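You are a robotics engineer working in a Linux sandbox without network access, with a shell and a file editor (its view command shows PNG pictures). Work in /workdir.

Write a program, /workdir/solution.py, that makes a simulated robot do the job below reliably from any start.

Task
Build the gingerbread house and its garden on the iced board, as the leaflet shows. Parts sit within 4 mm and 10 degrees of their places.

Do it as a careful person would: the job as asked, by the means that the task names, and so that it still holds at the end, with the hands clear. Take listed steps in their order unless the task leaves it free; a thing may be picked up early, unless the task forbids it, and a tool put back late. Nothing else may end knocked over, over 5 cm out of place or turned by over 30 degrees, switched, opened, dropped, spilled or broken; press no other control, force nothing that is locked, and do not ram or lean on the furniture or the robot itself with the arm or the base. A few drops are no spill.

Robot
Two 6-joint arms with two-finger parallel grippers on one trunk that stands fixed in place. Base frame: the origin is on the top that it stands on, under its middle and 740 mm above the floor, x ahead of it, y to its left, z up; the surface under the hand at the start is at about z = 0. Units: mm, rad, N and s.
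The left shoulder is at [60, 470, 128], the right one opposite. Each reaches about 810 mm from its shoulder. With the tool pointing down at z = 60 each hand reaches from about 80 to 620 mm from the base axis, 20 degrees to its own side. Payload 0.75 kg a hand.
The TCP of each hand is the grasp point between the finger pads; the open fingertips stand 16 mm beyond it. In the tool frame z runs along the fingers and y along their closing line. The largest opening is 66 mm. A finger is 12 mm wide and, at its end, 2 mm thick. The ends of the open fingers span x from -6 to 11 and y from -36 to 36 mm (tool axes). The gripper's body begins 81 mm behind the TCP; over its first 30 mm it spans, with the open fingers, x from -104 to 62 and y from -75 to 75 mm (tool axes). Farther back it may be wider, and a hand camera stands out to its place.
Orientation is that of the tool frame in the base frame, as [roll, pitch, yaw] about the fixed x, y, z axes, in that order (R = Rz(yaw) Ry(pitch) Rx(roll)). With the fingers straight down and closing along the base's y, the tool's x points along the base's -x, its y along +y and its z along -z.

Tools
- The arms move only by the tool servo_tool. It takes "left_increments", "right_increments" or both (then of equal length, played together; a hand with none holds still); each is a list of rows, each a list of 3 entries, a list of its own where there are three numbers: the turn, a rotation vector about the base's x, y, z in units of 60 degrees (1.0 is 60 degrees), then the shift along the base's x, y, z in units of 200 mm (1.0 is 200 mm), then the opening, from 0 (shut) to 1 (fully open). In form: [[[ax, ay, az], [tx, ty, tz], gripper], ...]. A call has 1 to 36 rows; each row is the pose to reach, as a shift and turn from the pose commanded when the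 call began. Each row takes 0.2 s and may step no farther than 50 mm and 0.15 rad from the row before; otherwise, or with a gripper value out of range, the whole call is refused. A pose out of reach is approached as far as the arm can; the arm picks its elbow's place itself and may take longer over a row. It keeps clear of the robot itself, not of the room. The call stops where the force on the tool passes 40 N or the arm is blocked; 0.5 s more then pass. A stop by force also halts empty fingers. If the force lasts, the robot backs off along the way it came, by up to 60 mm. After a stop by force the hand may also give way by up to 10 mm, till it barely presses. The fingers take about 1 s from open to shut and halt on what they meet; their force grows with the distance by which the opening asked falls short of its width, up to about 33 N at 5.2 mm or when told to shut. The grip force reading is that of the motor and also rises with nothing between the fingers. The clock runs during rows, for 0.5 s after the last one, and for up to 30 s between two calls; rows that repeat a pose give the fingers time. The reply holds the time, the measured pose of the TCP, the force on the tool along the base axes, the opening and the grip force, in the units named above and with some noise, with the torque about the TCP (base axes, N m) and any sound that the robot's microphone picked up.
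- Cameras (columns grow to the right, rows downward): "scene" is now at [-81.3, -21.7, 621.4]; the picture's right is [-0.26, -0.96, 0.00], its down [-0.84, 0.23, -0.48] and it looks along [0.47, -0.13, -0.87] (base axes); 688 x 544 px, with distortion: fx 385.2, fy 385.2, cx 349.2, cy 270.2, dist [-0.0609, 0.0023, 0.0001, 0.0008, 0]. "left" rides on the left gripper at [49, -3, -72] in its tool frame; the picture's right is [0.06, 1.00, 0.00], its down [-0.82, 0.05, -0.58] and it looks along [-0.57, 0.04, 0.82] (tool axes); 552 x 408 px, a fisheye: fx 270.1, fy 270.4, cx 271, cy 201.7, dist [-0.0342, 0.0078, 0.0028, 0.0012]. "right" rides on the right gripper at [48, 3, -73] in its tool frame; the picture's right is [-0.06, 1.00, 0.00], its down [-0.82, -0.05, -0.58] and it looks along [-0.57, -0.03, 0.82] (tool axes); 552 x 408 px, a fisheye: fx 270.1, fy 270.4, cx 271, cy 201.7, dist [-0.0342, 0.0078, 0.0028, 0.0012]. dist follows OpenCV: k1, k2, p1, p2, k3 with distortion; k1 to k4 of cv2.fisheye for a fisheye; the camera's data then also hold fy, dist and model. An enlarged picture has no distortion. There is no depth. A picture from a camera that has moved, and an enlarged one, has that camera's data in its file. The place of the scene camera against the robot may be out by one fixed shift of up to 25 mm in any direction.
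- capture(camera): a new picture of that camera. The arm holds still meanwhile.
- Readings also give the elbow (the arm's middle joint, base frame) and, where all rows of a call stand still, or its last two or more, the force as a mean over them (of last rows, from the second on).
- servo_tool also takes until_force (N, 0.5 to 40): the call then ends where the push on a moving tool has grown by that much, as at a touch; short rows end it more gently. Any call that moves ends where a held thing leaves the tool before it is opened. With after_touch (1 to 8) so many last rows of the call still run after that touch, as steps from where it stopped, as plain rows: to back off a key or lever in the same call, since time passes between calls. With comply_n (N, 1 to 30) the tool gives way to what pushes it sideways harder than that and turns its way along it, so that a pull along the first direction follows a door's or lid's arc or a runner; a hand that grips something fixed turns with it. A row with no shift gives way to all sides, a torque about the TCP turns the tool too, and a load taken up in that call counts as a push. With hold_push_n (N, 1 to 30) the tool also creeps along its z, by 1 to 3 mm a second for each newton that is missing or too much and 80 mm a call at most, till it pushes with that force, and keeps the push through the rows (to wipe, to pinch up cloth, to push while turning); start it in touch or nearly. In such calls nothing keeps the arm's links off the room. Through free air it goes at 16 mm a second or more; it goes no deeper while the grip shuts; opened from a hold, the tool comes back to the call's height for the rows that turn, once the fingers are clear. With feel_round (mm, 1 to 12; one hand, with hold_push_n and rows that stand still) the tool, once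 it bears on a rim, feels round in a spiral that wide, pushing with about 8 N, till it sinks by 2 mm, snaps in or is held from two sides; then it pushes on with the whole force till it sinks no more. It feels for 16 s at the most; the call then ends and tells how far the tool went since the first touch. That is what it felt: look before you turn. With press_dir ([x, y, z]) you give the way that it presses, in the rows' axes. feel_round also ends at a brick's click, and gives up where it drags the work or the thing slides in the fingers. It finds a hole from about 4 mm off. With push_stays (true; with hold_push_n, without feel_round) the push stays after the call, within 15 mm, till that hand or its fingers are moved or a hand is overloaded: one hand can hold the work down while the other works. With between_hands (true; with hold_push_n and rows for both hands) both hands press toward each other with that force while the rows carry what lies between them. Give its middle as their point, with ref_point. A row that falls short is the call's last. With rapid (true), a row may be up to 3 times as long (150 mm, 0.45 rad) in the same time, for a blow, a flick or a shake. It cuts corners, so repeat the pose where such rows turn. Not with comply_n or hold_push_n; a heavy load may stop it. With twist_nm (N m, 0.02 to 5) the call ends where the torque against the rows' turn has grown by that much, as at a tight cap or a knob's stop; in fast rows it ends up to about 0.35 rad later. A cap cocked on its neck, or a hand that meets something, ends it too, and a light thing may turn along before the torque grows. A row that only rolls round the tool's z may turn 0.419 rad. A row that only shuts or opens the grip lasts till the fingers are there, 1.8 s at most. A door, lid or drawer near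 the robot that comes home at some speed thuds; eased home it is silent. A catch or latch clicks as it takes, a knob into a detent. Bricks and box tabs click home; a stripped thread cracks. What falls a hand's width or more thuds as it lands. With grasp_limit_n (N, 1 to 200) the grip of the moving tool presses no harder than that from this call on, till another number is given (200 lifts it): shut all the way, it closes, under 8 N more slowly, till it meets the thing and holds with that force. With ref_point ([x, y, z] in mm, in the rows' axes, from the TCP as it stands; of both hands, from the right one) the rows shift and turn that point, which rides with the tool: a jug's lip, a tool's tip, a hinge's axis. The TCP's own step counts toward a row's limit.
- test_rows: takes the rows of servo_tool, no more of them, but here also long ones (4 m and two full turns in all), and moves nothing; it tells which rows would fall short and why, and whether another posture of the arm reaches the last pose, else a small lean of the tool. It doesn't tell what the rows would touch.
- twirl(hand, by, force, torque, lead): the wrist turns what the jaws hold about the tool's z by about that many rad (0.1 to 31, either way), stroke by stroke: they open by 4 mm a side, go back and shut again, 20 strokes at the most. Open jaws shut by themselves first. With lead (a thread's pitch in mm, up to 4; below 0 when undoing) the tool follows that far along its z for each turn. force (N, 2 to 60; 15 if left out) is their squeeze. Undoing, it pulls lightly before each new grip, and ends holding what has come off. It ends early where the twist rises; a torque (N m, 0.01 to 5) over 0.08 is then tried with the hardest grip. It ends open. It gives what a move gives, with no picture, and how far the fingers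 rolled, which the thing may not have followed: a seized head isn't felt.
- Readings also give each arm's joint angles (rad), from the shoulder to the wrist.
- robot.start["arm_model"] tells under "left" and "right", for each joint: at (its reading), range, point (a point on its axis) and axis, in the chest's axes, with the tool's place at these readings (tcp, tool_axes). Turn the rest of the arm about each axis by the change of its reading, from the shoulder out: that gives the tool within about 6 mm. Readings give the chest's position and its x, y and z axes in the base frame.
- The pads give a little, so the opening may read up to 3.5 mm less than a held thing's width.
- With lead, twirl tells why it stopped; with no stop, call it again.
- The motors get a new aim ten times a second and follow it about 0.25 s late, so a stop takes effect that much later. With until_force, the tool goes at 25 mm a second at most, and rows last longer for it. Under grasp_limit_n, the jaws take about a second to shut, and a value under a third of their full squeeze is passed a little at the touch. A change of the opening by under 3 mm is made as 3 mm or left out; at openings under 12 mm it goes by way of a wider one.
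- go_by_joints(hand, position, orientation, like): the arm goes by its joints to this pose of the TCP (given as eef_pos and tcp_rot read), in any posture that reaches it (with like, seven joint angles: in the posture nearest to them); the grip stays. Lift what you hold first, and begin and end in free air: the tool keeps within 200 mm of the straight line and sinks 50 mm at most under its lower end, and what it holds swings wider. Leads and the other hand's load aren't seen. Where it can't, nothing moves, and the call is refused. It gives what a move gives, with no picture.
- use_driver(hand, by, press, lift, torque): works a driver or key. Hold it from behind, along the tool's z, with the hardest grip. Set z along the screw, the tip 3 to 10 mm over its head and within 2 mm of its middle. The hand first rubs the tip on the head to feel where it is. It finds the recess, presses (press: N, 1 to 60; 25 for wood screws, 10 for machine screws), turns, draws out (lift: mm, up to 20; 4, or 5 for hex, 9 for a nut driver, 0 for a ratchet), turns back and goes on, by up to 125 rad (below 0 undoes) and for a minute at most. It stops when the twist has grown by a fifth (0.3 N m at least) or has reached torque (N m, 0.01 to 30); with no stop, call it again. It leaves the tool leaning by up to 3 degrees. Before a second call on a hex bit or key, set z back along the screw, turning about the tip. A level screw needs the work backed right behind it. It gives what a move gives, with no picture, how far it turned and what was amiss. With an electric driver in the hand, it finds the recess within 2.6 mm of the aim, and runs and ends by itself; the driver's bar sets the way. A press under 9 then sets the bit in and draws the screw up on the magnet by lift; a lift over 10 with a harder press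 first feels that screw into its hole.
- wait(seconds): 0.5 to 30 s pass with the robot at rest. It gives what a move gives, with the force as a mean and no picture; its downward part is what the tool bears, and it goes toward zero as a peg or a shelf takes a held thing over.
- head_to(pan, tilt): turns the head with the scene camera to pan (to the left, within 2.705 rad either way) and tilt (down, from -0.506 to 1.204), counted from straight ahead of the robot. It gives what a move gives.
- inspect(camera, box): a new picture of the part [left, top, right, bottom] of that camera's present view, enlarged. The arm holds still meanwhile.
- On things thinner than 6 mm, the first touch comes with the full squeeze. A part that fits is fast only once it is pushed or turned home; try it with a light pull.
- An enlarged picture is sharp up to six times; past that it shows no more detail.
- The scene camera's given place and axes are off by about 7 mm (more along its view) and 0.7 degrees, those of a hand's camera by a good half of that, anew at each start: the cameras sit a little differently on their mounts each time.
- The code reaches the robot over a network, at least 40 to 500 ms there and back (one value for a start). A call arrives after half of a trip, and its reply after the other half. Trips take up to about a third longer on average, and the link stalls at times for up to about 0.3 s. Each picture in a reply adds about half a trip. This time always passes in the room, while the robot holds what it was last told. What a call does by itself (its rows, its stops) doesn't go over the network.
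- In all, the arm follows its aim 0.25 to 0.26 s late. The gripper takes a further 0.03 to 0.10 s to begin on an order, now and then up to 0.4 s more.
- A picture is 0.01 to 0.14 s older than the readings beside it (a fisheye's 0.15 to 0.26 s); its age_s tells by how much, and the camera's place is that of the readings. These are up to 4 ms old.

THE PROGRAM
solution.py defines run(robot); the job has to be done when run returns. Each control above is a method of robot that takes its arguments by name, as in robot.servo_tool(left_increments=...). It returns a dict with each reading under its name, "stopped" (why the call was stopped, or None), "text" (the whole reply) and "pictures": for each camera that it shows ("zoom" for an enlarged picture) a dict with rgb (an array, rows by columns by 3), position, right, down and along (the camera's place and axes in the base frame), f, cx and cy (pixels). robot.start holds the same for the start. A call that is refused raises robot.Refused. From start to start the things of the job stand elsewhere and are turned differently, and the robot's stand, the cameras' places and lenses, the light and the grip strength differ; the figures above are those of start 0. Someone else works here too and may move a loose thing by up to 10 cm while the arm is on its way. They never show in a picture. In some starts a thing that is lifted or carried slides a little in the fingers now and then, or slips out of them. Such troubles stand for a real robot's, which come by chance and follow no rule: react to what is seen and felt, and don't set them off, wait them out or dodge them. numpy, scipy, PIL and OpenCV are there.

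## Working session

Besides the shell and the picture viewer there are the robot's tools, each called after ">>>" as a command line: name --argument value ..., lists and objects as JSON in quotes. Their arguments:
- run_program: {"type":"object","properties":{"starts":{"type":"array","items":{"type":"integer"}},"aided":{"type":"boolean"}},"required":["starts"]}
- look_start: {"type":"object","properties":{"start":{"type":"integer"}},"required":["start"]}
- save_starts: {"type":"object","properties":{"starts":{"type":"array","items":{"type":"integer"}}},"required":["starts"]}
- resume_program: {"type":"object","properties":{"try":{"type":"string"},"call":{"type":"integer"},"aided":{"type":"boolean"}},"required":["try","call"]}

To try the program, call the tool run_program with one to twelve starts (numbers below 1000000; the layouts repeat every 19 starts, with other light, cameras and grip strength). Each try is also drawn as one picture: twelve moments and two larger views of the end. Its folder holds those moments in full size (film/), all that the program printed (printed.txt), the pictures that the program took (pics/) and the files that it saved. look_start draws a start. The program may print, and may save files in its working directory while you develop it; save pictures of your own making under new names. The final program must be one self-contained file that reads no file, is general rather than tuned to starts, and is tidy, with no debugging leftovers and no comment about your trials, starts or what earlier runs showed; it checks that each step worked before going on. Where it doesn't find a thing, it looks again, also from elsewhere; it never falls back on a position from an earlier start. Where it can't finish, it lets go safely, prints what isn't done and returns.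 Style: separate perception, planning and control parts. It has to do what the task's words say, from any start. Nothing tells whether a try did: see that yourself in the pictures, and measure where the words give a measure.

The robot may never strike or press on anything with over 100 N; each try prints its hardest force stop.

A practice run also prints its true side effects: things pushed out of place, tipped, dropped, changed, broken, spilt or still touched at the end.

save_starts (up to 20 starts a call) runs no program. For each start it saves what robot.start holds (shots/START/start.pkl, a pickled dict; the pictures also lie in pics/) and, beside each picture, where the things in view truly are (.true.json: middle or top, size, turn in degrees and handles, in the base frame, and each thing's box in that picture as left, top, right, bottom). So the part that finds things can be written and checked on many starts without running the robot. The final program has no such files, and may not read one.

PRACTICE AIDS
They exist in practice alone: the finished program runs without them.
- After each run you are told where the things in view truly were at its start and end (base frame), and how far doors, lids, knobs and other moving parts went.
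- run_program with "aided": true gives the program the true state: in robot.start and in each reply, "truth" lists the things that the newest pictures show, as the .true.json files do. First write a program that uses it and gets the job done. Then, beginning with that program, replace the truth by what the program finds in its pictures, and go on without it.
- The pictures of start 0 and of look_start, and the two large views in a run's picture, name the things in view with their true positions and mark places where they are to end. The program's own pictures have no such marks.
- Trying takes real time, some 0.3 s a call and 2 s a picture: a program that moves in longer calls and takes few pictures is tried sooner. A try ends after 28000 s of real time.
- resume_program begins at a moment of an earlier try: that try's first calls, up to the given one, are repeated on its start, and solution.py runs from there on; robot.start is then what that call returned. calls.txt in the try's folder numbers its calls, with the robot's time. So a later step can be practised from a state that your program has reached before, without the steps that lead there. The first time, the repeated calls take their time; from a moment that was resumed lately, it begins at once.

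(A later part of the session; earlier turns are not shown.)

```bash
cd /workdir; wc -l src/*.py dev/*.py; cat src/00_head.py src/10_shapes.py
```

```text
   132 src/00_head.py
   224 src/10_shapes.py
   129 src/20_kinematics.py
   275 src/30_vision.py
   267 src/35_search.py
   235 src/40_planning.py
    38 src/55_eye.py
    41 src/60_control.py
    13 dev/an2.py
    29 dev/an3.py
    13 dev/an4.py
    21 dev/armdata.py
    24 dev/armfit.py
    23 dev/armfit2.py
    18 dev/cal_board.py
    28 dev/cal_finger.py
    40 dev/cal_parts.py
    57 dev/calib.py
    22 dev/fake.py
    23 dev/hyst.py
    32 dev/kin0.py
    30 dev/lib0.py
    21 dev/load.py
    11 dev/parked.py
    44 dev/probe.py
    84 dev/probe2.py
    54 dev/probe3.py
    31 dev/rect.py
    32 dev/survey.py
     6 dev/t1.py
    21 dev/t2.py
    11 dev/t3.py
    26 dev/t4.py
    19 dev/t5.py
    34 dev/t6.py
    11 dev/t7.py
    41 dev/world0.py
  2160 total
"""Build the gingerbread house and its garden on the iced board.

The file has five parts: geometry and shapes, perception, planning, control, and the job itself.
Lengths are in mm and angles in rad. A pose is a 4 x 4 matrix, and a twist is a shift followed by a turn.
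"""
import functools
import itertools
from collections import namedtuple

import cv2
import numpy as np
from scipy.spatial import ConvexHull
from scipy.spatial.transform import Rotation


# ======================================================================================================================
# Geometry
# ======================================================================================================================

DEG = np.pi / 180
UP = np.array([0.0, 0.0, 1.0])


def shift(x=0.0, y=0.0, z=0.0):
    pose = np.eye(4)
    pose[:3, 3] = x, y, z
    return pose


def turn(x=0.0, y=0.0, z=0.0):
    """The pose of a rotation vector."""
    pose = np.eye(4)
    pose[:3, :3] = cv2.Rodrigues(np.array([x, y, z], float))[0]
    return pose


def from_twist(twist):
    return shift(*twist[:3]) @ turn(*twist[3:])


def to_twist(pose):
    return np.r_[pose[:3, 3], Rotation.from_matrix(pose[:3, :3]).as_rotvec()]


def inverse(pose):
    result = np.eye(4)
    result[:3, :3] = pose[:3, :3].T
    result[:3, 3] = -pose[:3, :3].T @ pose[:3, 3]
    return result


def between(start, end):
    """The twist, in the axes of start, that leads to end."""
    return to_twist(inverse(start) @ end)


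def blend(start, end, share):
    return start @ from_twist(share * between(start, end))


def apply(pose, points):
    return np.asarray(points) @ pose[:3, :3].T + pose[:3, 3]


def unit(vectors):
    return vectors / np.maximum(np.linalg.norm(vectors, axis=-1, keepdims=True), 1e-9)


def yaw_of(pose):
    return np.arctan2(pose[1, 0], pose[0, 0])


def spread(shifts, turns):
    """The covariance of a twist from its standard deviations in mm and degrees."""
    return np.diag(np.r_[np.broadcast_to(shifts, 3), np.broadcast_to(turns, 3) * DEG] ** 2)


def carry_twist(pose):
    """The matrix that re-expresses a twist of a frame as one of the frame at the given pose in it."""
    back = pose[:3, :3].T
    return np.block([[back, -back @ np.cross(np.eye(3), pose[:3, 3])], [np.zeros((3, 3)), back]])


class Shape:
    """A rigid thing as a union of coloured convex solids, each given by the points that span it."""

    def __init__(self, solids, trim=()):
        solids, self.bulk = [*solids, *trim], len(solids)
        self.points = np.concatenate([points for points, _ in solids])
        self.colours = np.array([colour for _, colour in solids])
        self.centres = np.array([points.mean(0) for points, _ in solids])
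        self.radii = np.array([np.linalg.norm(points - points.mean(0), axis=1).max() for points, _ in solids])
        self.planes, edges, first = [], [], 0
        for index, (points, _) in enumerate(solids):
            hull = ConvexHull(points)
            self.planes.append(np.unique(hull.equations.round(4), axis=0))
            for face, corner in itertools.product(range(len(hull.simplices)), range(3)):
                other = hull.neighbors[face, corner]
                if other > face and hull.equations[face, :3] @ hull.equations[other, :3] < 0.9999:
                    a, b = np.delete(hull.simplices[face], corner)
                    cuts = int(np.linalg.norm(points[a] - points[b]) / 8) + 1
                    edges += [(index, first + a, first + b, k / cuts, (k + 1) / cuts,
                               *hull.equations[face], *hull.equations[other]) for k in range(cuts)]
            first += len(points)
        edges = np.array(edges)
        self.edge_solid, self.edge_points = edges[:, 0].astype(int), edges[:, 1:3].astype(int)
        self.edge_span, self.edge_faces = edges[:, 3:5], edges[:, 5:].reshape(-1, 2, 4)
        self.low, self.high = self.points.min(0), self.points.max(0)
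        self.centre, self.radius = (self.low + self.high) / 2, np.linalg.norm(self.high - self.low) / 2

    def along_edges(self, edges, shares):
        a, b = self.points[self.edge_points[edges, 0]], self.points[self.edge_points[edges, 1]]
        return a + (b - a) * shares[:, None]

    def cast(self, eye, rays):
        """The distance along each unit ray to the first solid that it meets, and that solid's colour."""
        depths, colours = np.full(len(rays), np.inf), np.full(len(rays), -1)
        offsets = self.centres - eye
        near = (offsets ** 2).sum(1)[:, None] - np.maximum(offsets @ rays.T, 0) ** 2 < self.radii[:, None] ** 2
        for index in np.flatnonzero(near.any(1)):
            chosen, planes = np.flatnonzero(near[index]), self.planes[index]
            slopes = rays[chosen] @ planes[:, :3].T + 1e-12
            crossings = -(planes[:, :3] @ eye + planes[:, 3]) / slopes
            enter = np.where(slopes < 0, crossings, -np.inf).max(1)
            leave = np.where(slopes > 0, crossings, np.inf).min(1)
            hit = (enter < leave) & (enter > 0) & (enter < depths[chosen])
            depths[chosen[hit]], colours[chosen[hit]] = enter[hit], self.colours[index]
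        return depths, colours

    def clearance(self, points):
        """How far each point lies outside the solids, the trim left out."""
        return np.min([(points @ planes[:, :3].T + planes[:, 3]).max(1) for planes in self.planes[:self.bulk]], axis=0)


# ======================================================================================================================
# Shapes of the things. Each stands on its origin, with x along its width, y to its back and z up.
# ======================================================================================================================

WHITE, BLUE, BROWN, WOOD, RED, YELLOW, GREEN, BLACK, CRIMSON, MARBLE = range(10)
THICKNESS = 6.8
SIDES = (-1, 1)


def box(xs, ys, zs, colour):
    return np.array(list(itertools.product(xs, ys, zs)), float), colour


def rounded_box(xs, ys, zs, radius, colour):
    middle = np.mean([xs, ys, zs], axis=1)
    half = np.maximum(np.ptp([xs, ys, zs], axis=1) / 2 - radius, 0.01)
    corner = unit(np.array([[2, 0, 0], [0, 2, 0], [0, 0, 2], [1, 1, 0], [1, 0, 1], [0, 1, 1], [1, 1, 1]], float))
    signs = np.array(list(itertools.product(SIDES, repeat=3)))
    return (middle + signs[:, None] * (half + radius * corner)).reshape(-1, 3), colour


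def turned(profile, colour):
    """A solid of revolution from (radius, z) pairs."""
    angles = np.arange(20) * np.pi / 10
    return np.array([(r * np.cos(a), r * np.sin(a), z) for r, z in profile for a in angles]), colour


def slab(outline, colour, ys):
    return np.array([(x, y, z) for x, z in outline for y in ys], float), colour


def mirror(outline):
    return [(-x, z) for x, z in outline]


def biscuit(middles=(), pairs=()):
    """An upright biscuit from the right halves of convex outlines on its middle line and from paired outlines."""
    outlines = [half + mirror(half) for half in middles] + list(pairs) + [mirror(outline) for outline in pairs]
    return [slab(outline, BROWN, np.multiply(SIDES, THICKNESS / 2)) for outline in outlines]


def stroke(start, end, width):
    start, end = np.array(start, float), np.array(end, float)
    across = unit(end - start)[::-1] * (-width / 2, width / 2)
    return [start + across, end + across, end - across, start - across]


def icing(outlines, colour=WHITE):
    """Icing on both faces of an upright biscuit, mirrored where it lies beside the middle line."""
    outlines = [*outlines, *(mirror(outline) for outline in outlines if min(x for x, _ in outline) > -3)]
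    return [slab(outline, colour, side * (THICKNESS / 2 + np.array([0, 0.8])))
            for outline in outlines for side in SIDES]


def square(x, z, size):
    return [(x + i * size / 2, z + j * size / 2) for i, j in itertools.product(SIDES, SIDES)]


def ring(x, y, z, radius, tube):
    angles, section = np.arange(17) * np.pi / 8, np.arange(8) * np.pi / 4
    radii = radius + tube * np.cos(section)
    loops = [np.c_[x + radii * np.cos(a), y + radii * np.sin(a), z + tube * np.sin(section)] for a in angles]
    return [(np.r_[a, b], WHITE) for a, b in zip(loops, loops[1:])]


def board_layout():
    """The middles of the seats on the board."""
    return dict(top=13.3, house=50.0, wall=43.5, gable=43.5, tree=(101.0, 50.0), man=(-88.0, -42.0),
                fence=(88.0, -94.0), snowman=(88.0, -42.0), path=(26.0, -26.0, 33.0))


def board_solids():
    seats = board_layout()
    top, house, wall, gable = (seats[name] for name in ("top", "house", "wall", "gable"))
    width, beside = 6.3, 7.2

    def bead(x, y, length, lengthwise):
        half = np.array([length, width])[::1 if lengthwise else -1] / 2
        return rounded_box((x - half[0], x + half[0]), (y - half[1], y + half[1]), (top - 0.7, top + 8.7), 2.5, WHITE)

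    def socket(x, y, length):
        return [solid for side in SIDES for solid in (bead(x, y + side * beside, length, True),
                                                      bead(x + side * (length / 2 + 2.9), y, 16.4, False))]

    beads = socket(*seats["man"], 38.5)
    rings = ring(*seats["snowman"], top + 2.2, 16.2, 2.5)
    for side in SIDES:
        beads += socket(side * seats["tree"][0], seats["tree"][1], 26.5)
        beads += socket(side * seats["fence"][0], seats["fence"][1], 60.4)
        for end in SIDES:
            beads += [bead(side * 33.6, house + end * (gable + beside), 37.0, True),
                      bead(side * 25.6, house + end * (gable - beside), 21.0, True),
                      bead(side * 54.2, house + end * gable, 11.8, False),
                      bead(side * wall + end * beside, house, 59.9, False)]
        x, y, pitch = seats["path"]
        for row in range(3):
            rings += ring(side * x, y - row * pitch, top + 2.2, 12.7, 2.6)
    glaze = box(np.multiply(SIDES, 129.0), np.multiply(SIDES, 112.0), (top - 1, top), BLUE)
    return [rounded_box((-132, 132), (-115, 115), (0.7, top - 0.8), 1.4, CRIMSON), glaze, *beads], rings


def gable_solids(door):
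    apex, foot, shoulder, eave, notch = (0, 103.8), (49.9, 0), (49.9, 34.4), (67.7, 43.8), (64.5, 49.4)
    hook = [eave, (73.8, 51.0), (69.3, 54.3), notch]
    lines = [stroke((0, 96.8), (57.6, 48.2), 1.5)]
    if not door:
        return (biscuit([[foot, shoulder], [shoulder, eave, notch, apex]], [hook]),
                icing(lines + [square(20.1, 32.1, 19.8)]))
    half, spring = 13.1, 38.6
    arch = [(np.cos(a), np.sin(a)) for a in np.arange(4) * np.pi / 6]
    inner = [(half * c, spring + half * s) for c, s in arch]
    piping = [((half + 3.4) * c, spring + (half + 2.3) * s) for c, s in arch]
    slope = [(x, apex[1] + (notch[1] - apex[1]) * x / notch[0]) for x, _ in inner]
    pairs = [hook, [(half, 0), foot, shoulder, inner[0]], [inner[0], shoulder, eave, notch, slope[0]]]
    pairs += [inner[k:k + 2] + slope[k:k + 2] for k in range(3)]
    lines += [stroke(a, b, 1.8) for a, b in zip([(piping[0][0], 10.9)] + piping, piping)]
    return biscuit(pairs=pairs), icing(lines + [square(0, 72.5, 17.6)])


def wall_solids():
    half = 38.3
    return biscuit([[(half, 0), (half, 59.6)]]), icing([square(17.0, 30.3, 19.6)])


def tree_solids():
    trunk, low, middle, high = 12.0, 14.3, 34.3, 54.4
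    tiers = [[(trunk, 0), (trunk, low)], [(24.6, low), (10.7, middle)], [(19.7, middle), (8.8, high)],
             [(13.7, high), (0, 79.6)]]
    garlands = [((0, 18.1), (18.0, 21.1)), ((0, 26.2), (10.9, 29.1)), ((0, 38.2), (13.9, 41.1)),
                ((0, 46.2), (7.9, 49.1)), ((0, 58.2), (8.9, 61.1))]
    return biscuit(tiers), icing([stroke(a, b, 1.3) for a, b in garlands], GREEN)


def man_solids():
    waist, chest, arm, reach, head = (11.0, 27.5), 47.7, 41.0, 19.0, 57.0
    quarter = [(np.cos(a), np.sin(a)) for a in np.arange(-3, 4) * np.pi / 6]
    middles = [[(0, 17.0), waist, (waist[0], chest)], [(reach + 5.5 * c, arm + 5.2 * s) for c, s in quarter],
               [(11.5 * c, head + 11.6 * s) for c, s in quarter]]
    leg = [(3.1, 0), (17.9, 0), waist, (0, 18.3)]
    return biscuit(middles, [leg]), icing([stroke((19.1, arm - 3.9), (19.0, arm + 4.0), 1.9)])


def fence_solids():
    half, rail, shoulder, top, pitch, width = 28.9, 18.9, 31.6, 36.9, 16.0, 4.9
    xs = (pitch / 2, pitch * 3 / 2)
    pickets = [[(x - width, rail), (x + width, rail), (x + width, shoulder), (x, top), (x - width, shoulder)]
               for x in xs]
    lines = [stroke((x, 11.9), (x, 31.9), 1.9) for x in xs] + [stroke((0, 16.0), (27.0, 16.0), 1.6)]
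    return biscuit([[(half, 0), (half, rail)]], pickets), icing(lines)


def roof_solids():
    thick = 5.4
    knob = turned([(8.9, thick), (9.0, 15.6), (8.6, 17.1), (5.0, 20.0)], RED)
    lattice, pitch, across, along = [], 22.0, 31.0, 55.1
    for side, row in itertools.product(SIDES, range(-3, 4)):
        xs = max(-across, -along - row * pitch), min(across, along - row * pitch)
        line = stroke(*[(side * x, x + row * pitch) for x in xs], 1.7)
        lattice.append((np.array([(x, y, thick + z) for x, y in line for z in (0, 0.8)]), WHITE))
    return [box(np.multiply(SIDES, 40.9), np.multiply(SIDES, 58.9), (0, thick), BROWN), knob], lattice


def chimney_solids():
    half, deep, notch, top = 15.7, 10.9, 11.3, 34.5
    leg = [(half, 0), (half, top), (0, top), (0, notch)]
    cap = rounded_box(np.multiply(SIDES, 16.8), np.multiply(SIDES, 11.9), (top, 40.0), 2, WHITE)
    return [slab(leg, BROWN, (-deep, deep)), slab(mirror(leg), BROWN, (-deep, deep)), cap], []


def snowman_solids():
    neck, brim = 21.0, 36.0
    return [turned([(10.0, 0), (12.5, 3.1), (12.5, 15.4), (9.0, neck)], WHITE),
            turned([(10.2, neck), (10.4, 24.1)], RED), turned([(9.1, neck), (10.5, brim)], WHITE),
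            turned([(10.4, brim), (10.5, 38.4)], BLACK), turned([(6.2, brim), (6.5, 47.2)], BLACK)], []


def gumdrop_solids(colour):
    return [turned([(8.9, 0), (8.6, 9.4), (7.9, 11.7), (6.5, 14.9), (3.0, 16.6)], colour)], []


def rack_layout():
    """The height of a rack's grooves, and their spacing."""
    return 9.2, 42.0


def rack_solids(grooves):
    floor, pitch = rack_layout()
    xs = np.multiply(SIDES, 54.7 if grooves == 4 else 33.8)
    ys = (np.arange(grooves) - (grooves - 1) / 2) * pitch
    base = box(xs, (ys[0] - 13.7, ys[-1] + 13.3), (0, floor), WOOD)
    return [base] + [box(xs, (y + side * 4.9, y + side * 12.1), (floor, 19.0), WOOD) for y in ys for side in SIDES], []


def finger_solids(side):
    """A finger in the tool's axes, with its pad on the plane y = 0."""
    sections = [(16, -1.8, 8.1, 0, 1.7), (-45, -24.1, 20.1, 6.1, 28.6)]
    return [(np.array([(x, side * y, z) for z, *sizes in sections for x in sizes[:2] for y in sizes[2:]]), BLACK)], []


def hand_boxes():
    """The gripper behind its fingers, in the tool's axes: rail, wrist, and the two cameras."""
    return [((-30, 30), (-75, 75), (-105, -81)), ((-36, 36), (-38, 38), (-235, -105)),
            ((-104, -30), (-22, 22), (-135, -81)), ((30, 62), (-20, 20), (-100, -66))]


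def hand_solids():
    knuckles = (-30, 30), (-42, 42), (-81, -45)
    return [box(*sizes, BLACK) for sizes in [knuckles, *hand_boxes()]], []


def column_solids(radius, height):
    return [turned([(radius, 0), (radius, height)], BLACK)], []


SHAPES = {name: Shape(*solids) for name, solids in {
    "board": board_solids(), "house rack": rack_solids(4), "garden rack": rack_solids(5),
    "window gable": gable_solids(False), "door gable": gable_solids(True), "wall": wall_solids(),
    "tree": tree_solids(), "man": man_solids(), "fence": fence_solids(), "roof": roof_solids(),
    "chimney": chimney_solids(), "snowman": snowman_solids(), "red gumdrop": gumdrop_solids(RED),
    "yellow gumdrop": gumdrop_solids(YELLOW), "green gumdrop": gumdrop_solids(GREEN),
    "finger -1": finger_solids(-1), "finger 1": finger_solids(1), "hand": hand_solids(),
    "pedestal": column_solids(115, 175), "mast": column_solids(45, 600)}.items()}
```

```bash
cd /workdir; cat src/20_kinematics.py src/30_vision.py
```

```text
# ======================================================================================================================
# The arm's kinematics. Joints: waist, shoulder, elbow, forearm roll, wrist pitch, wrist roll.
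# ======================================================================================================================

UPPER_ARM, FOREARM, TOOL = np.array([59.55, 0.0, 300.0]), 300.0, 199.85
JOINT_LOW = np.array([-1.33, -1.7, 0.50, -2.9, 0.25, -2.95])
JOINT_HIGH = np.array([1.13, 1.15, 3.0, 2.9, 2.1, 2.95])
TOOL_DOWN = turn(y=np.pi)


def about(axis, angles):
    """Rotation matrices about y (axis 1) or z (axis 2)."""
    i, j = (axis + 1) % 3, (axis + 2) % 3
    matrices = np.zeros((*np.shape(angles), 3, 3))
    matrices[..., axis, axis] = 1
    matrices[..., i, i] = matrices[..., j, j] = np.cos(angles)
    matrices[..., j, i] = np.sin(angles)
    matrices[..., i, j] = -np.sin(angles)
    return matrices


class Linkage:
    """The nominal arm. Its methods take one set of joint angles or one pose, or an array of them."""

    def __init__(self, shoulder):
        self.shoulder, self.low, self.high = np.array(shoulder, float), JOINT_LOW.copy(), JOINT_HIGH.copy()
        if self.shoulder[1] < 0:
            self.low[0], self.high[0] = -JOINT_HIGH[0], -JOINT_LOW[0]

    def room(self, joints):
        """How far the joint that is nearest to a limit is from it; below zero the pose is out of reach."""
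        return np.minimum(joints - self.low, self.high - joints).min(-1)

    def links(self, joints):
        """The joints' axes, the elbow, the wrist and the tool's pose."""
        waist = about(2, joints[..., 0])
        upper = waist @ about(1, joints[..., 1])
        fore = upper @ about(1, joints[..., 2])
        rolled = fore @ about(2, joints[..., 3])
        tool = np.zeros((*joints.shape[:-1], 4, 4))
        tool[..., :3, :3] = rolled @ about(1, joints[..., 4]) @ about(2, joints[..., 5])
        elbow = self.shoulder + upper @ UPPER_ARM
        wrist = elbow + FOREARM * fore[..., 2]
        tool[..., :3, 3], tool[..., 3, 3] = wrist + TOOL * tool[..., :3, 2], 1
        axes = np.stack([waist[..., 2], upper[..., 1], fore[..., 1], fore[..., 2], rolled[..., 1], tool[..., :3, 2]], -2)
        return axes, elbow, wrist, tool

    def tool(self, joints):
        return self.links(joints)[3]

    def jacobian(self, joints):
        """The tool's twist, in its own axes, for each joint's turn."""
        axes, elbow, wrist, tool = self.links(joints)
        levers = tool[:3, 3] - np.array([self.shoulder, self.shoulder, elbow, wrist, wrist, wrist])
        return np.c_[np.cross(axes, levers) @ tool[:3, :3], axes @ tool[:3, :3]].T

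    def loads(self, joints):
        """The weight that each joint bears, as a share of the most that it can come to."""
        axes, elbow, wrist, tool = self.links(joints)
        hand = 0.85 * (70 * tool[..., :3, 2] - 8 * tool[..., :3, 0])
        fore = hand + 1.275 * (wrist - elbow)
        whole = fore + 2.23 * (elbow - self.shoulder)
        moments = np.stack([whole, whole, fore, hand, hand, hand], -2)
        return (moments[..., 0] * axes[..., 1] - moments[..., 1] * axes[..., 0]) / [1, 1100, 440, 60, 60, 60]

    def joints(self, tool):
        """The joint angles for a tool pose, with the elbow up and the wrist pitched forward."""
        reach = tool[..., :3, 3] - TOOL * tool[..., :3, 2] - self.shoulder
        upper, lean = np.linalg.norm(UPPER_ARM), np.arctan2(UPPER_ARM[0], UPPER_ARM[2])
        bend = np.arccos(np.clip(((reach ** 2).sum(-1) - upper ** 2 - FOREARM ** 2) / (2 * upper * FOREARM), -1, 1))
        waist = np.arctan2(reach[..., 1], reach[..., 0])
        shoulder = (np.arctan2(np.hypot(reach[..., 0], reach[..., 1]), reach[..., 2]) - lean
                    - np.arctan2(FOREARM * np.sin(bend), upper + FOREARM * np.cos(bend)))
        rest = about(1, -shoulder - bend - lean) @ about(2, -waist) @ tool[..., :3, :3]
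        return np.stack([waist, shoulder, bend + lean, np.arctan2(rest[..., 1, 2], rest[..., 0, 2]),
                         np.arccos(np.clip(rest[..., 2, 2], -1, 1)), np.arctan2(rest[..., 2, 1], -rest[..., 2, 0])], -1)


class ArmModel:
    """Where the tool truly is at given readings: the nominal arm, with errors that are learnt from pictures.

    The errors are the joints' offsets, their sag under load, and a twist of the arm's foot about the shoulder.
    """

    DOUBTS = np.r_[[2.5 * DEG] * 6, [0.4 * DEG] * 5, 1.2 * DEG, 30, 30, 2, 0.6 * DEG, 0.6 * DEG, 3 * DEG]
    SIGHTING_NOISE = spread(0.3, 0.12)

    def __init__(self, shoulder):
        self.linkage, self.sightings = Linkage(shoulder), []
        self.errors, self.covariance = np.zeros(18), np.diag(self.DOUBTS ** 2)

    @property
    def foot(self):
        return shift(*self.linkage.shoulder) @ from_twist(self.errors[12:]) @ shift(*-self.linkage.shoulder)

    def bend(self, joints):
        return self.errors[:6] + self.errors[6:12] * self.linkage.loads(joints)

    def tool(self, joints):
        return self.foot @ self.linkage.tool(joints + self.bend(joints))

    def joints(self, tool):
        bent = self.linkage.joints(inverse(self.foot) @ tool)
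        return bent - self.bend(bent)

    def slopes(self, joints):
        jacobian = self.linkage.jacobian(joints + self.bend(joints))
        reach = shift(*-self.linkage.shoulder) @ self.linkage.tool(joints)
        return np.c_[jacobian, jacobian * self.linkage.loads(joints), carry_twist(reach)]

    def doubt(self, joints):
        slopes = self.slopes(joints)
        return slopes @ self.covariance @ slopes.T + self.SIGHTING_NOISE

    def learn(self, joints, tool, doubt):
        """Take in that the tool was seen at this pose. Gives the sighting's misfit in standard deviations."""
        self.sightings.append((joints, tool, np.linalg.inv(doubt + self.SIGHTING_NOISE)))
        for _ in range(4):
            weight = np.diag(self.DOUBTS ** -2)
            pull = -weight @ self.errors
            for joints, tool, sureness in self.sightings:
                slopes, error = self.slopes(joints), between(self.tool(joints), tool)
                weight = weight + slopes.T @ sureness @ slopes
                pull = pull + slopes.T @ sureness @ error
            self.covariance = np.linalg.inv(weight)
            self.errors = self.errors + self.covariance @ pull
        return np.sqrt(error @ sureness @ error / 6)


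# ======================================================================================================================
# Perception: fitting the shapes to the edges in pictures
# ======================================================================================================================

# The look of each colour: log(red / green), log(blue / green) and darkness.
LOOKS = np.array([[0, 0, 0], [-0.16, 0.10, 0], [0.50, -0.56, 0], [0.20, -0.33, 0], [1.12, 0.09, 0],
                  [0.17, -1.44, 0], [-0.78, -0.55, 0], [0, 0.03, 0.6], [0.75, 0.13, 0], [0, 0, 0]], np.float32)
LOOK_SLACK = np.array([0.2, 0.13, 0.27, 0.2, 0.45, 0.5, 0.42, 0.25, 0.42, 0.2], np.float32)


class Frame:
    """A pose relative to a parent frame, with the covariance of its error and the shape that rides on it."""

    def __init__(self, pose, doubt=None, shape=None, parent=None):
        self.pose, self.doubt, self.shape, self.parent = pose, doubt, shape, parent

    @property
    def world(self):
        return self.pose if self.parent is None else self.parent.world @ self.pose

    def rides_on(self, frame):
        return self is frame or (self.parent is not None and self.parent.rides_on(frame))

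    def attach(self, parent):
        self.pose, self.parent = self.world if parent is None else inverse(parent.world) @ self.world, parent


def chroma(rgb):
    logs = np.log(rgb.astype(np.float32) + 6)
    return logs[..., ::2] - logs[..., 1:2]


def colour_cast(rgb):
    """The chroma of the pale, nearly grey things that fill most of a wide picture."""
    tints = chroma(rgb)
    return np.median(tints[(rgb.max(2) > 90) & (np.abs(tints).max(2) < 0.3)], axis=0)


class View:
    """An undistorted picture and the frame of the camera that took it."""

    def __init__(self, picture, camera, cast):
        self.camera, self.f, self.middle = camera, picture["f"], np.array([picture["cx"], picture["cy"]])
        self.rgb = picture["rgb"].astype(np.float32)
        self.size = np.array(self.rgb.shape[1::-1])
        smooth = cv2.GaussianBlur(self.rgb, (0, 0), 0.7)
        tints, value = chroma(smooth) - cast, smooth.max(2)
        pale = np.clip(1.8 - np.linalg.norm(tints, axis=2) / 0.25, 0, 1)
        dark = np.clip((0.52 - value / max(np.percentile(value, 92), 130)) / 0.2, 0, 1) * pale
        self.looks = np.dstack([tints, dark * LOOKS[BLACK, 2], np.log(value + 6)]).astype(np.float32)

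    def project(self, points):
        """The pixels and depths of points of the world."""
        local = apply(inverse(self.camera.world), points)
        return self.middle + self.f * local[..., :2] / np.maximum(local[..., 2:], 1), local[..., 2]

    def rays(self, pixels):
        flat = (np.asarray(pixels, float) - self.middle) / self.f
        return unit(np.concatenate([flat, np.ones_like(flat[..., :1])], -1)) @ self.camera.world[:3, :3].T

    def on_level(self, pixels, height):
        eye, rays = self.camera.world[:3, 3], self.rays(pixels)
        return eye + rays * (height - eye[2]) / np.minimum(rays[..., 2:], -1e-3)

    def holds(self, pixels, margin=4):
        return ((pixels > margin) & (pixels < self.size - 1 - margin)).all(-1)

    def likeness(self, colour):
        return likeness(self.looks, colour)


def likeness(looks, colours):
    return np.exp(-(((looks[..., :3] - LOOKS[colours]) ** 2).sum(-1) / LOOK_SLACK[colours] ** 2) ** 2 / 2)


def pick_up(image, pixels):
    """The image's values at pixels given as rows by columns by 2."""
    return cv2.remap(image, pixels.astype(np.float32), None, cv2.INTER_LINEAR, borderMode=cv2.BORDER_REPLICATE)


Outline = namedtuple("Outline", "view body edges shares points normals inside outside")


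def first_hits(view, pixels, bodies):
    """The depth and colour of what the model shows at these pixels."""
    eye, rays = view.camera.world[:3, 3], view.rays(pixels)
    depths, colours = np.full(len(rays), np.inf), np.full(len(rays), MARBLE)
    for body in bodies:
        back = inverse(body.world)
        own_eye, own_rays = apply(back, eye), rays @ back[:3, :3].T
        offset = body.shape.centre - own_eye
        near = np.flatnonzero(offset @ offset - np.maximum(own_rays @ offset, 0) ** 2 < body.shape.radius ** 2)
        if len(near):
            depth, colour = body.shape.cast(own_eye, own_rays[near])
            closer = depth < depths[near]
            depths[near[closer]], colours[near[closer]] = depth[closer], colour[closer]
    return depths, colours


def silhouette(view, body, spacing):
    """Evenly spaced points on the silhouettes of a body's solids, with their outward normals in the picture."""
    shape, pose, camera = body.shape, body.world, view.camera.world
    eye = apply(inverse(pose), camera[:3, 3])
    facing = shape.edge_faces @ np.r_[eye, 1]
    edges = np.flatnonzero(facing[:, 0] * facing[:, 1] < 0)
    ends = np.stack([shape.along_edges(edges, shape.edge_span[edges, k]) for k in (0, 1)], 1)
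    pixels, depths = view.project(apply(pose, ends))
    lengths = np.linalg.norm(pixels[:, 0] - pixels[:, 1], axis=1) * ((depths > 15).all(1) & view.holds(pixels).any(1))
    totals = np.cumsum(lengths)
    marks = np.arange(spacing / 2, lengths.sum(), spacing)
    chosen = np.minimum(np.searchsorted(totals, marks), len(edges) - 1)
    edges, ends, part = edges[chosen], ends[chosen], (totals[chosen] - marks) / lengths[chosen]
    shares = shape.edge_span[edges, 0] * part + shape.edge_span[edges, 1] * (1 - part)
    planes = np.cross(ends[:, 0] - eye, ends[:, 1] - eye)
    planes *= np.sign(((eye - shape.centres[shape.edge_solid[edges]]) * planes).sum(1))[:, None]
    normals = unit(planes @ (camera[:3, :3].T @ pose[:3, :3])[:2].T)
    return Outline(view, body, edges, shares, shape.along_edges(edges, shares), normals,
                   shape.colours[shape.edge_solid[edges]], np.full(len(edges), MARBLE))


def narrow(outline, chosen):
    return Outline(outline.view, outline.body, *(values[chosen] for values in outline[2:]))


def outlines(view, targets, bodies, most=260):
    """For each target, the points of its outline that should show as a change of colour in the view."""
    found = []
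    for body in targets:
        outline = silhouette(view, body, 4.0)
        if len(outline.edges) > 4 * most:
            outline = silhouette(view, body, len(outline.edges) / most)
        points = apply(body.world, outline.points)
        pixels = view.project(points)[0]
        ranges = np.linalg.norm(points - view.camera.world[:3, 3], axis=1)
        probes = pixels + np.array([-1.0, 1.0, 2.5, -2.5])[:, None, None] * outline.normals
        depths, colours = (values.reshape(4, -1) for values in first_hits(view, probes.reshape(-1, 2), bodies))
        slack = 2 + 12 * ranges / view.f
        shows = (view.holds(pixels) & (colours[0] == outline.inside) & (colours[1] != outline.inside)
                 & (colours[1] == colours[2]) & (colours[0] == colours[3]) & (depths[1] > ranges - slack))
        found.append(narrow(outline._replace(outside=colours[1]), shows))
    return found


def edge_scores(outline, inner, outer):
    """How well the looks on the two sides of candidate places match the outline's colours, from 0 to 1."""
    inside, outside = outline.inside[:, None], outline.outside[:, None]
    contrast = LOOKS[inside] - LOOKS[outside]
    change = inner - outer
    step = np.where(contrast.any(-1), (change[..., :3] * contrast).sum(-1) / ((contrast ** 2).sum(-1) + 1e-9),
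                    change[..., 3] / 0.3).clip(0, 1.2)
    hidden = np.where((inside == BLACK) | (outside == BLACK), 0, np.maximum(inner[..., 2], outer[..., 2]))
    backdrop = np.maximum(likeness(outer, outside), 0.6 * (outside == MARBLE))
    return step * likeness(inner, inside) * backdrop * (1 - hidden / LOOKS[BLACK, 2])


def find_edges(outline, reach):
    """Search along each normal. Gives the pixels of the edges and how sure each is."""
    view, count = outline.view, len(outline.edges)
    pixels = view.project(apply(outline.body.world, outline.points))[0]
    steps = np.arange(-reach - 2, reach + 3)
    looks = pick_up(view.looks, pixels[:, None] + steps[:, None] * outline.normals[:, None])
    scores = edge_scores(outline, looks[:, :-4], looks[:, 4:])
    best = (scores * (1 - 0.35 * (steps[2:-2] / reach) ** 2)).argmax(1)
    sureness, offsets = scores[np.arange(count), best], steps[2:-2][best].astype(float)
    faint = np.isin(outline.inside, (WHITE, BLUE)) & np.isin(outline.outside, (WHITE, BLUE))
    for _ in range(2):
        across = offsets[:, None] + np.linspace(-2, 2, 9)
        rgb = pick_up(view.rgb, pixels[:, None] + across[..., None] * outline.normals[:, None])
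        rgb[faint] *= 100 / (rgb[faint].mean(-1, keepdims=True) + 1)
        change = rgb[:, :1] - rgb[:, -1:]
        share = np.clip(((rgb - rgb[:, -1:]) * change).sum(-1) / ((change ** 2).sum(-1) + 1), 0, 1)
        offsets += (share.sum(1) - 0.5) / 2 - 2
    found = pixels + offsets[:, None] * outline.normals
    return found, np.where((sureness > 0.25) & view.holds(found), np.minimum(sureness / 0.6, 1), 0)


def misfit(outline, found, free):
    """The distances in pixels from the outline to the found edges, and their slopes by the free frames' twists."""
    view = outline.view
    points = apply(outline.body.world, outline.points)
    pixels, depths = view.project(points)
    pull = np.c_[view.f * outline.normals, -((pixels - view.middle) * outline.normals).sum(1)] / depths[:, None]
    pull = pull @ view.camera.world[:3, :3].T
    slopes = np.zeros((len(points), 6 * len(free)))
    for index, frame in enumerate(free):
        sign = outline.body.rides_on(frame) - view.camera.rides_on(frame)
        if sign:
            pose = frame.world
            slopes[:, 6 * index:6 * index + 6] = sign * np.c_[pull @ pose[:3, :3],
                                                              np.cross(points - pose[:3, 3], pull) @ pose[:3, :3]]
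    return ((found - pixels) * outline.normals).sum(1), slopes


class Fit:
    """Moves the free frames so that the targets' outlines meet the edges in the views.

    sights pairs each view with its targets, and bodies lists all that can hide them or lie behind them.
    The frames' poses and doubts at the outset are the prior.
    """

    EDGE_NOISE = 1.5

    def __init__(self, free, sights, bodies):
        self.free, self.sights, self.bodies = free, sights, bodies
        self.priors = [(frame.pose, frame.doubt) for frame in free]
        self.prior_weight = np.zeros((6 * len(free),) * 2)
        for index, frame in enumerate(free):
            self.prior_weight[6 * index:6 * index + 6, 6 * index:6 * index + 6] = np.linalg.inv(frame.doubt)
        self.weight, self.matches = self.prior_weight, []

    def outlines(self):
        found = [outline for view, targets in self.sights for outline in outlines(view, targets, self.bodies)]
        return [outline for outline in found if len(outline.edges)]

    def departure(self):
        return np.concatenate([between(pose, frame.pose) for frame, (pose, _) in zip(self.free, self.priors)])

    def step(self, matches, scale):
        self.weight, pull = self.prior_weight.copy(), -self.prior_weight @ self.departure()
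        for outline, found, sureness in matches:
            errors, slopes = misfit(outline, found, self.free)
            weights = sureness / (1 + (errors / scale) ** 2) ** 2 / max(self.EDGE_NOISE, scale) ** 2
            self.weight += slopes.T @ (slopes * weights[:, None])
            pull += slopes.T @ (errors * weights)
        for frame, twist in zip(self.free, np.linalg.solve(self.weight, pull).reshape(-1, 6)):
            frame.pose = frame.pose @ from_twist(twist)

    def slide(self, reach):
        """Begin from the shift of each picture, of up to reach pixels, that matches its outlines best."""
        steps = np.linspace(-reach, reach, 25)
        shifts = np.stack(np.meshgrid(steps, steps), -1).reshape(-1, 2)
        gap, matches, found = max(2.0, reach / 10), [], self.outlines()
        for view, _ in self.sights:
            own = [narrow(outline, slice(None, None, len(outline.edges) // 150 + 1))
                   for outline in found if outline.view is view]
            pixels = [view.project(apply(outline.body.world, outline.points))[0] for outline in own]
            totals = np.zeros(len(shifts))
            for outline, places in zip(own, pixels):
                places, across = places[:, None] + shifts, gap * outline.normals[:, None]
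                totals += edge_scores(outline, pick_up(view.looks, places - across),
                                      pick_up(view.looks, places + across)).sum(0)
            best = shifts[(totals * (1 - 0.1 * (shifts ** 2).sum(1) / reach ** 2)).argmax()]
            matches += [(outline, places + best, np.ones(len(places))) for outline, places in zip(own, pixels)]
        for scale in (2 * reach, reach / 4, 3):
            self.step(matches, scale)
        return self

    def refine(self, reaches=(12, 8, 5, 3)):
        for reach in reaches:
            found = self.outlines()
            for _ in range(2):
                self.matches = [(outline, *find_edges(outline, reach)) for outline in found]
                for scale in (reach, reach / 2):
                    self.step(self.matches, scale)
        return self

    def support(self, body, view=None):
        """How many of a body's outline points met an edge, and how many were looked for."""
        met = sought = 0
        for outline, found, sureness in self.matches:
            if outline.body is body and view in (None, outline.view):
                met += int(((np.abs(misfit(outline, found, [])[0]) < 1.5) & (sureness > 0)).sum())
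                sought += len(found)
        return met, sought

    def accept(self):
        covariance = np.linalg.inv(self.weight)
        for index, frame in enumerate(self.free):
            frame.doubt = covariance[6 * index:6 * index + 6, 6 * index:6 * index + 6]

    def undo(self):
        for frame, (pose, doubt) in zip(self.free, self.priors):
            frame.pose, frame.doubt = pose, doubt
```

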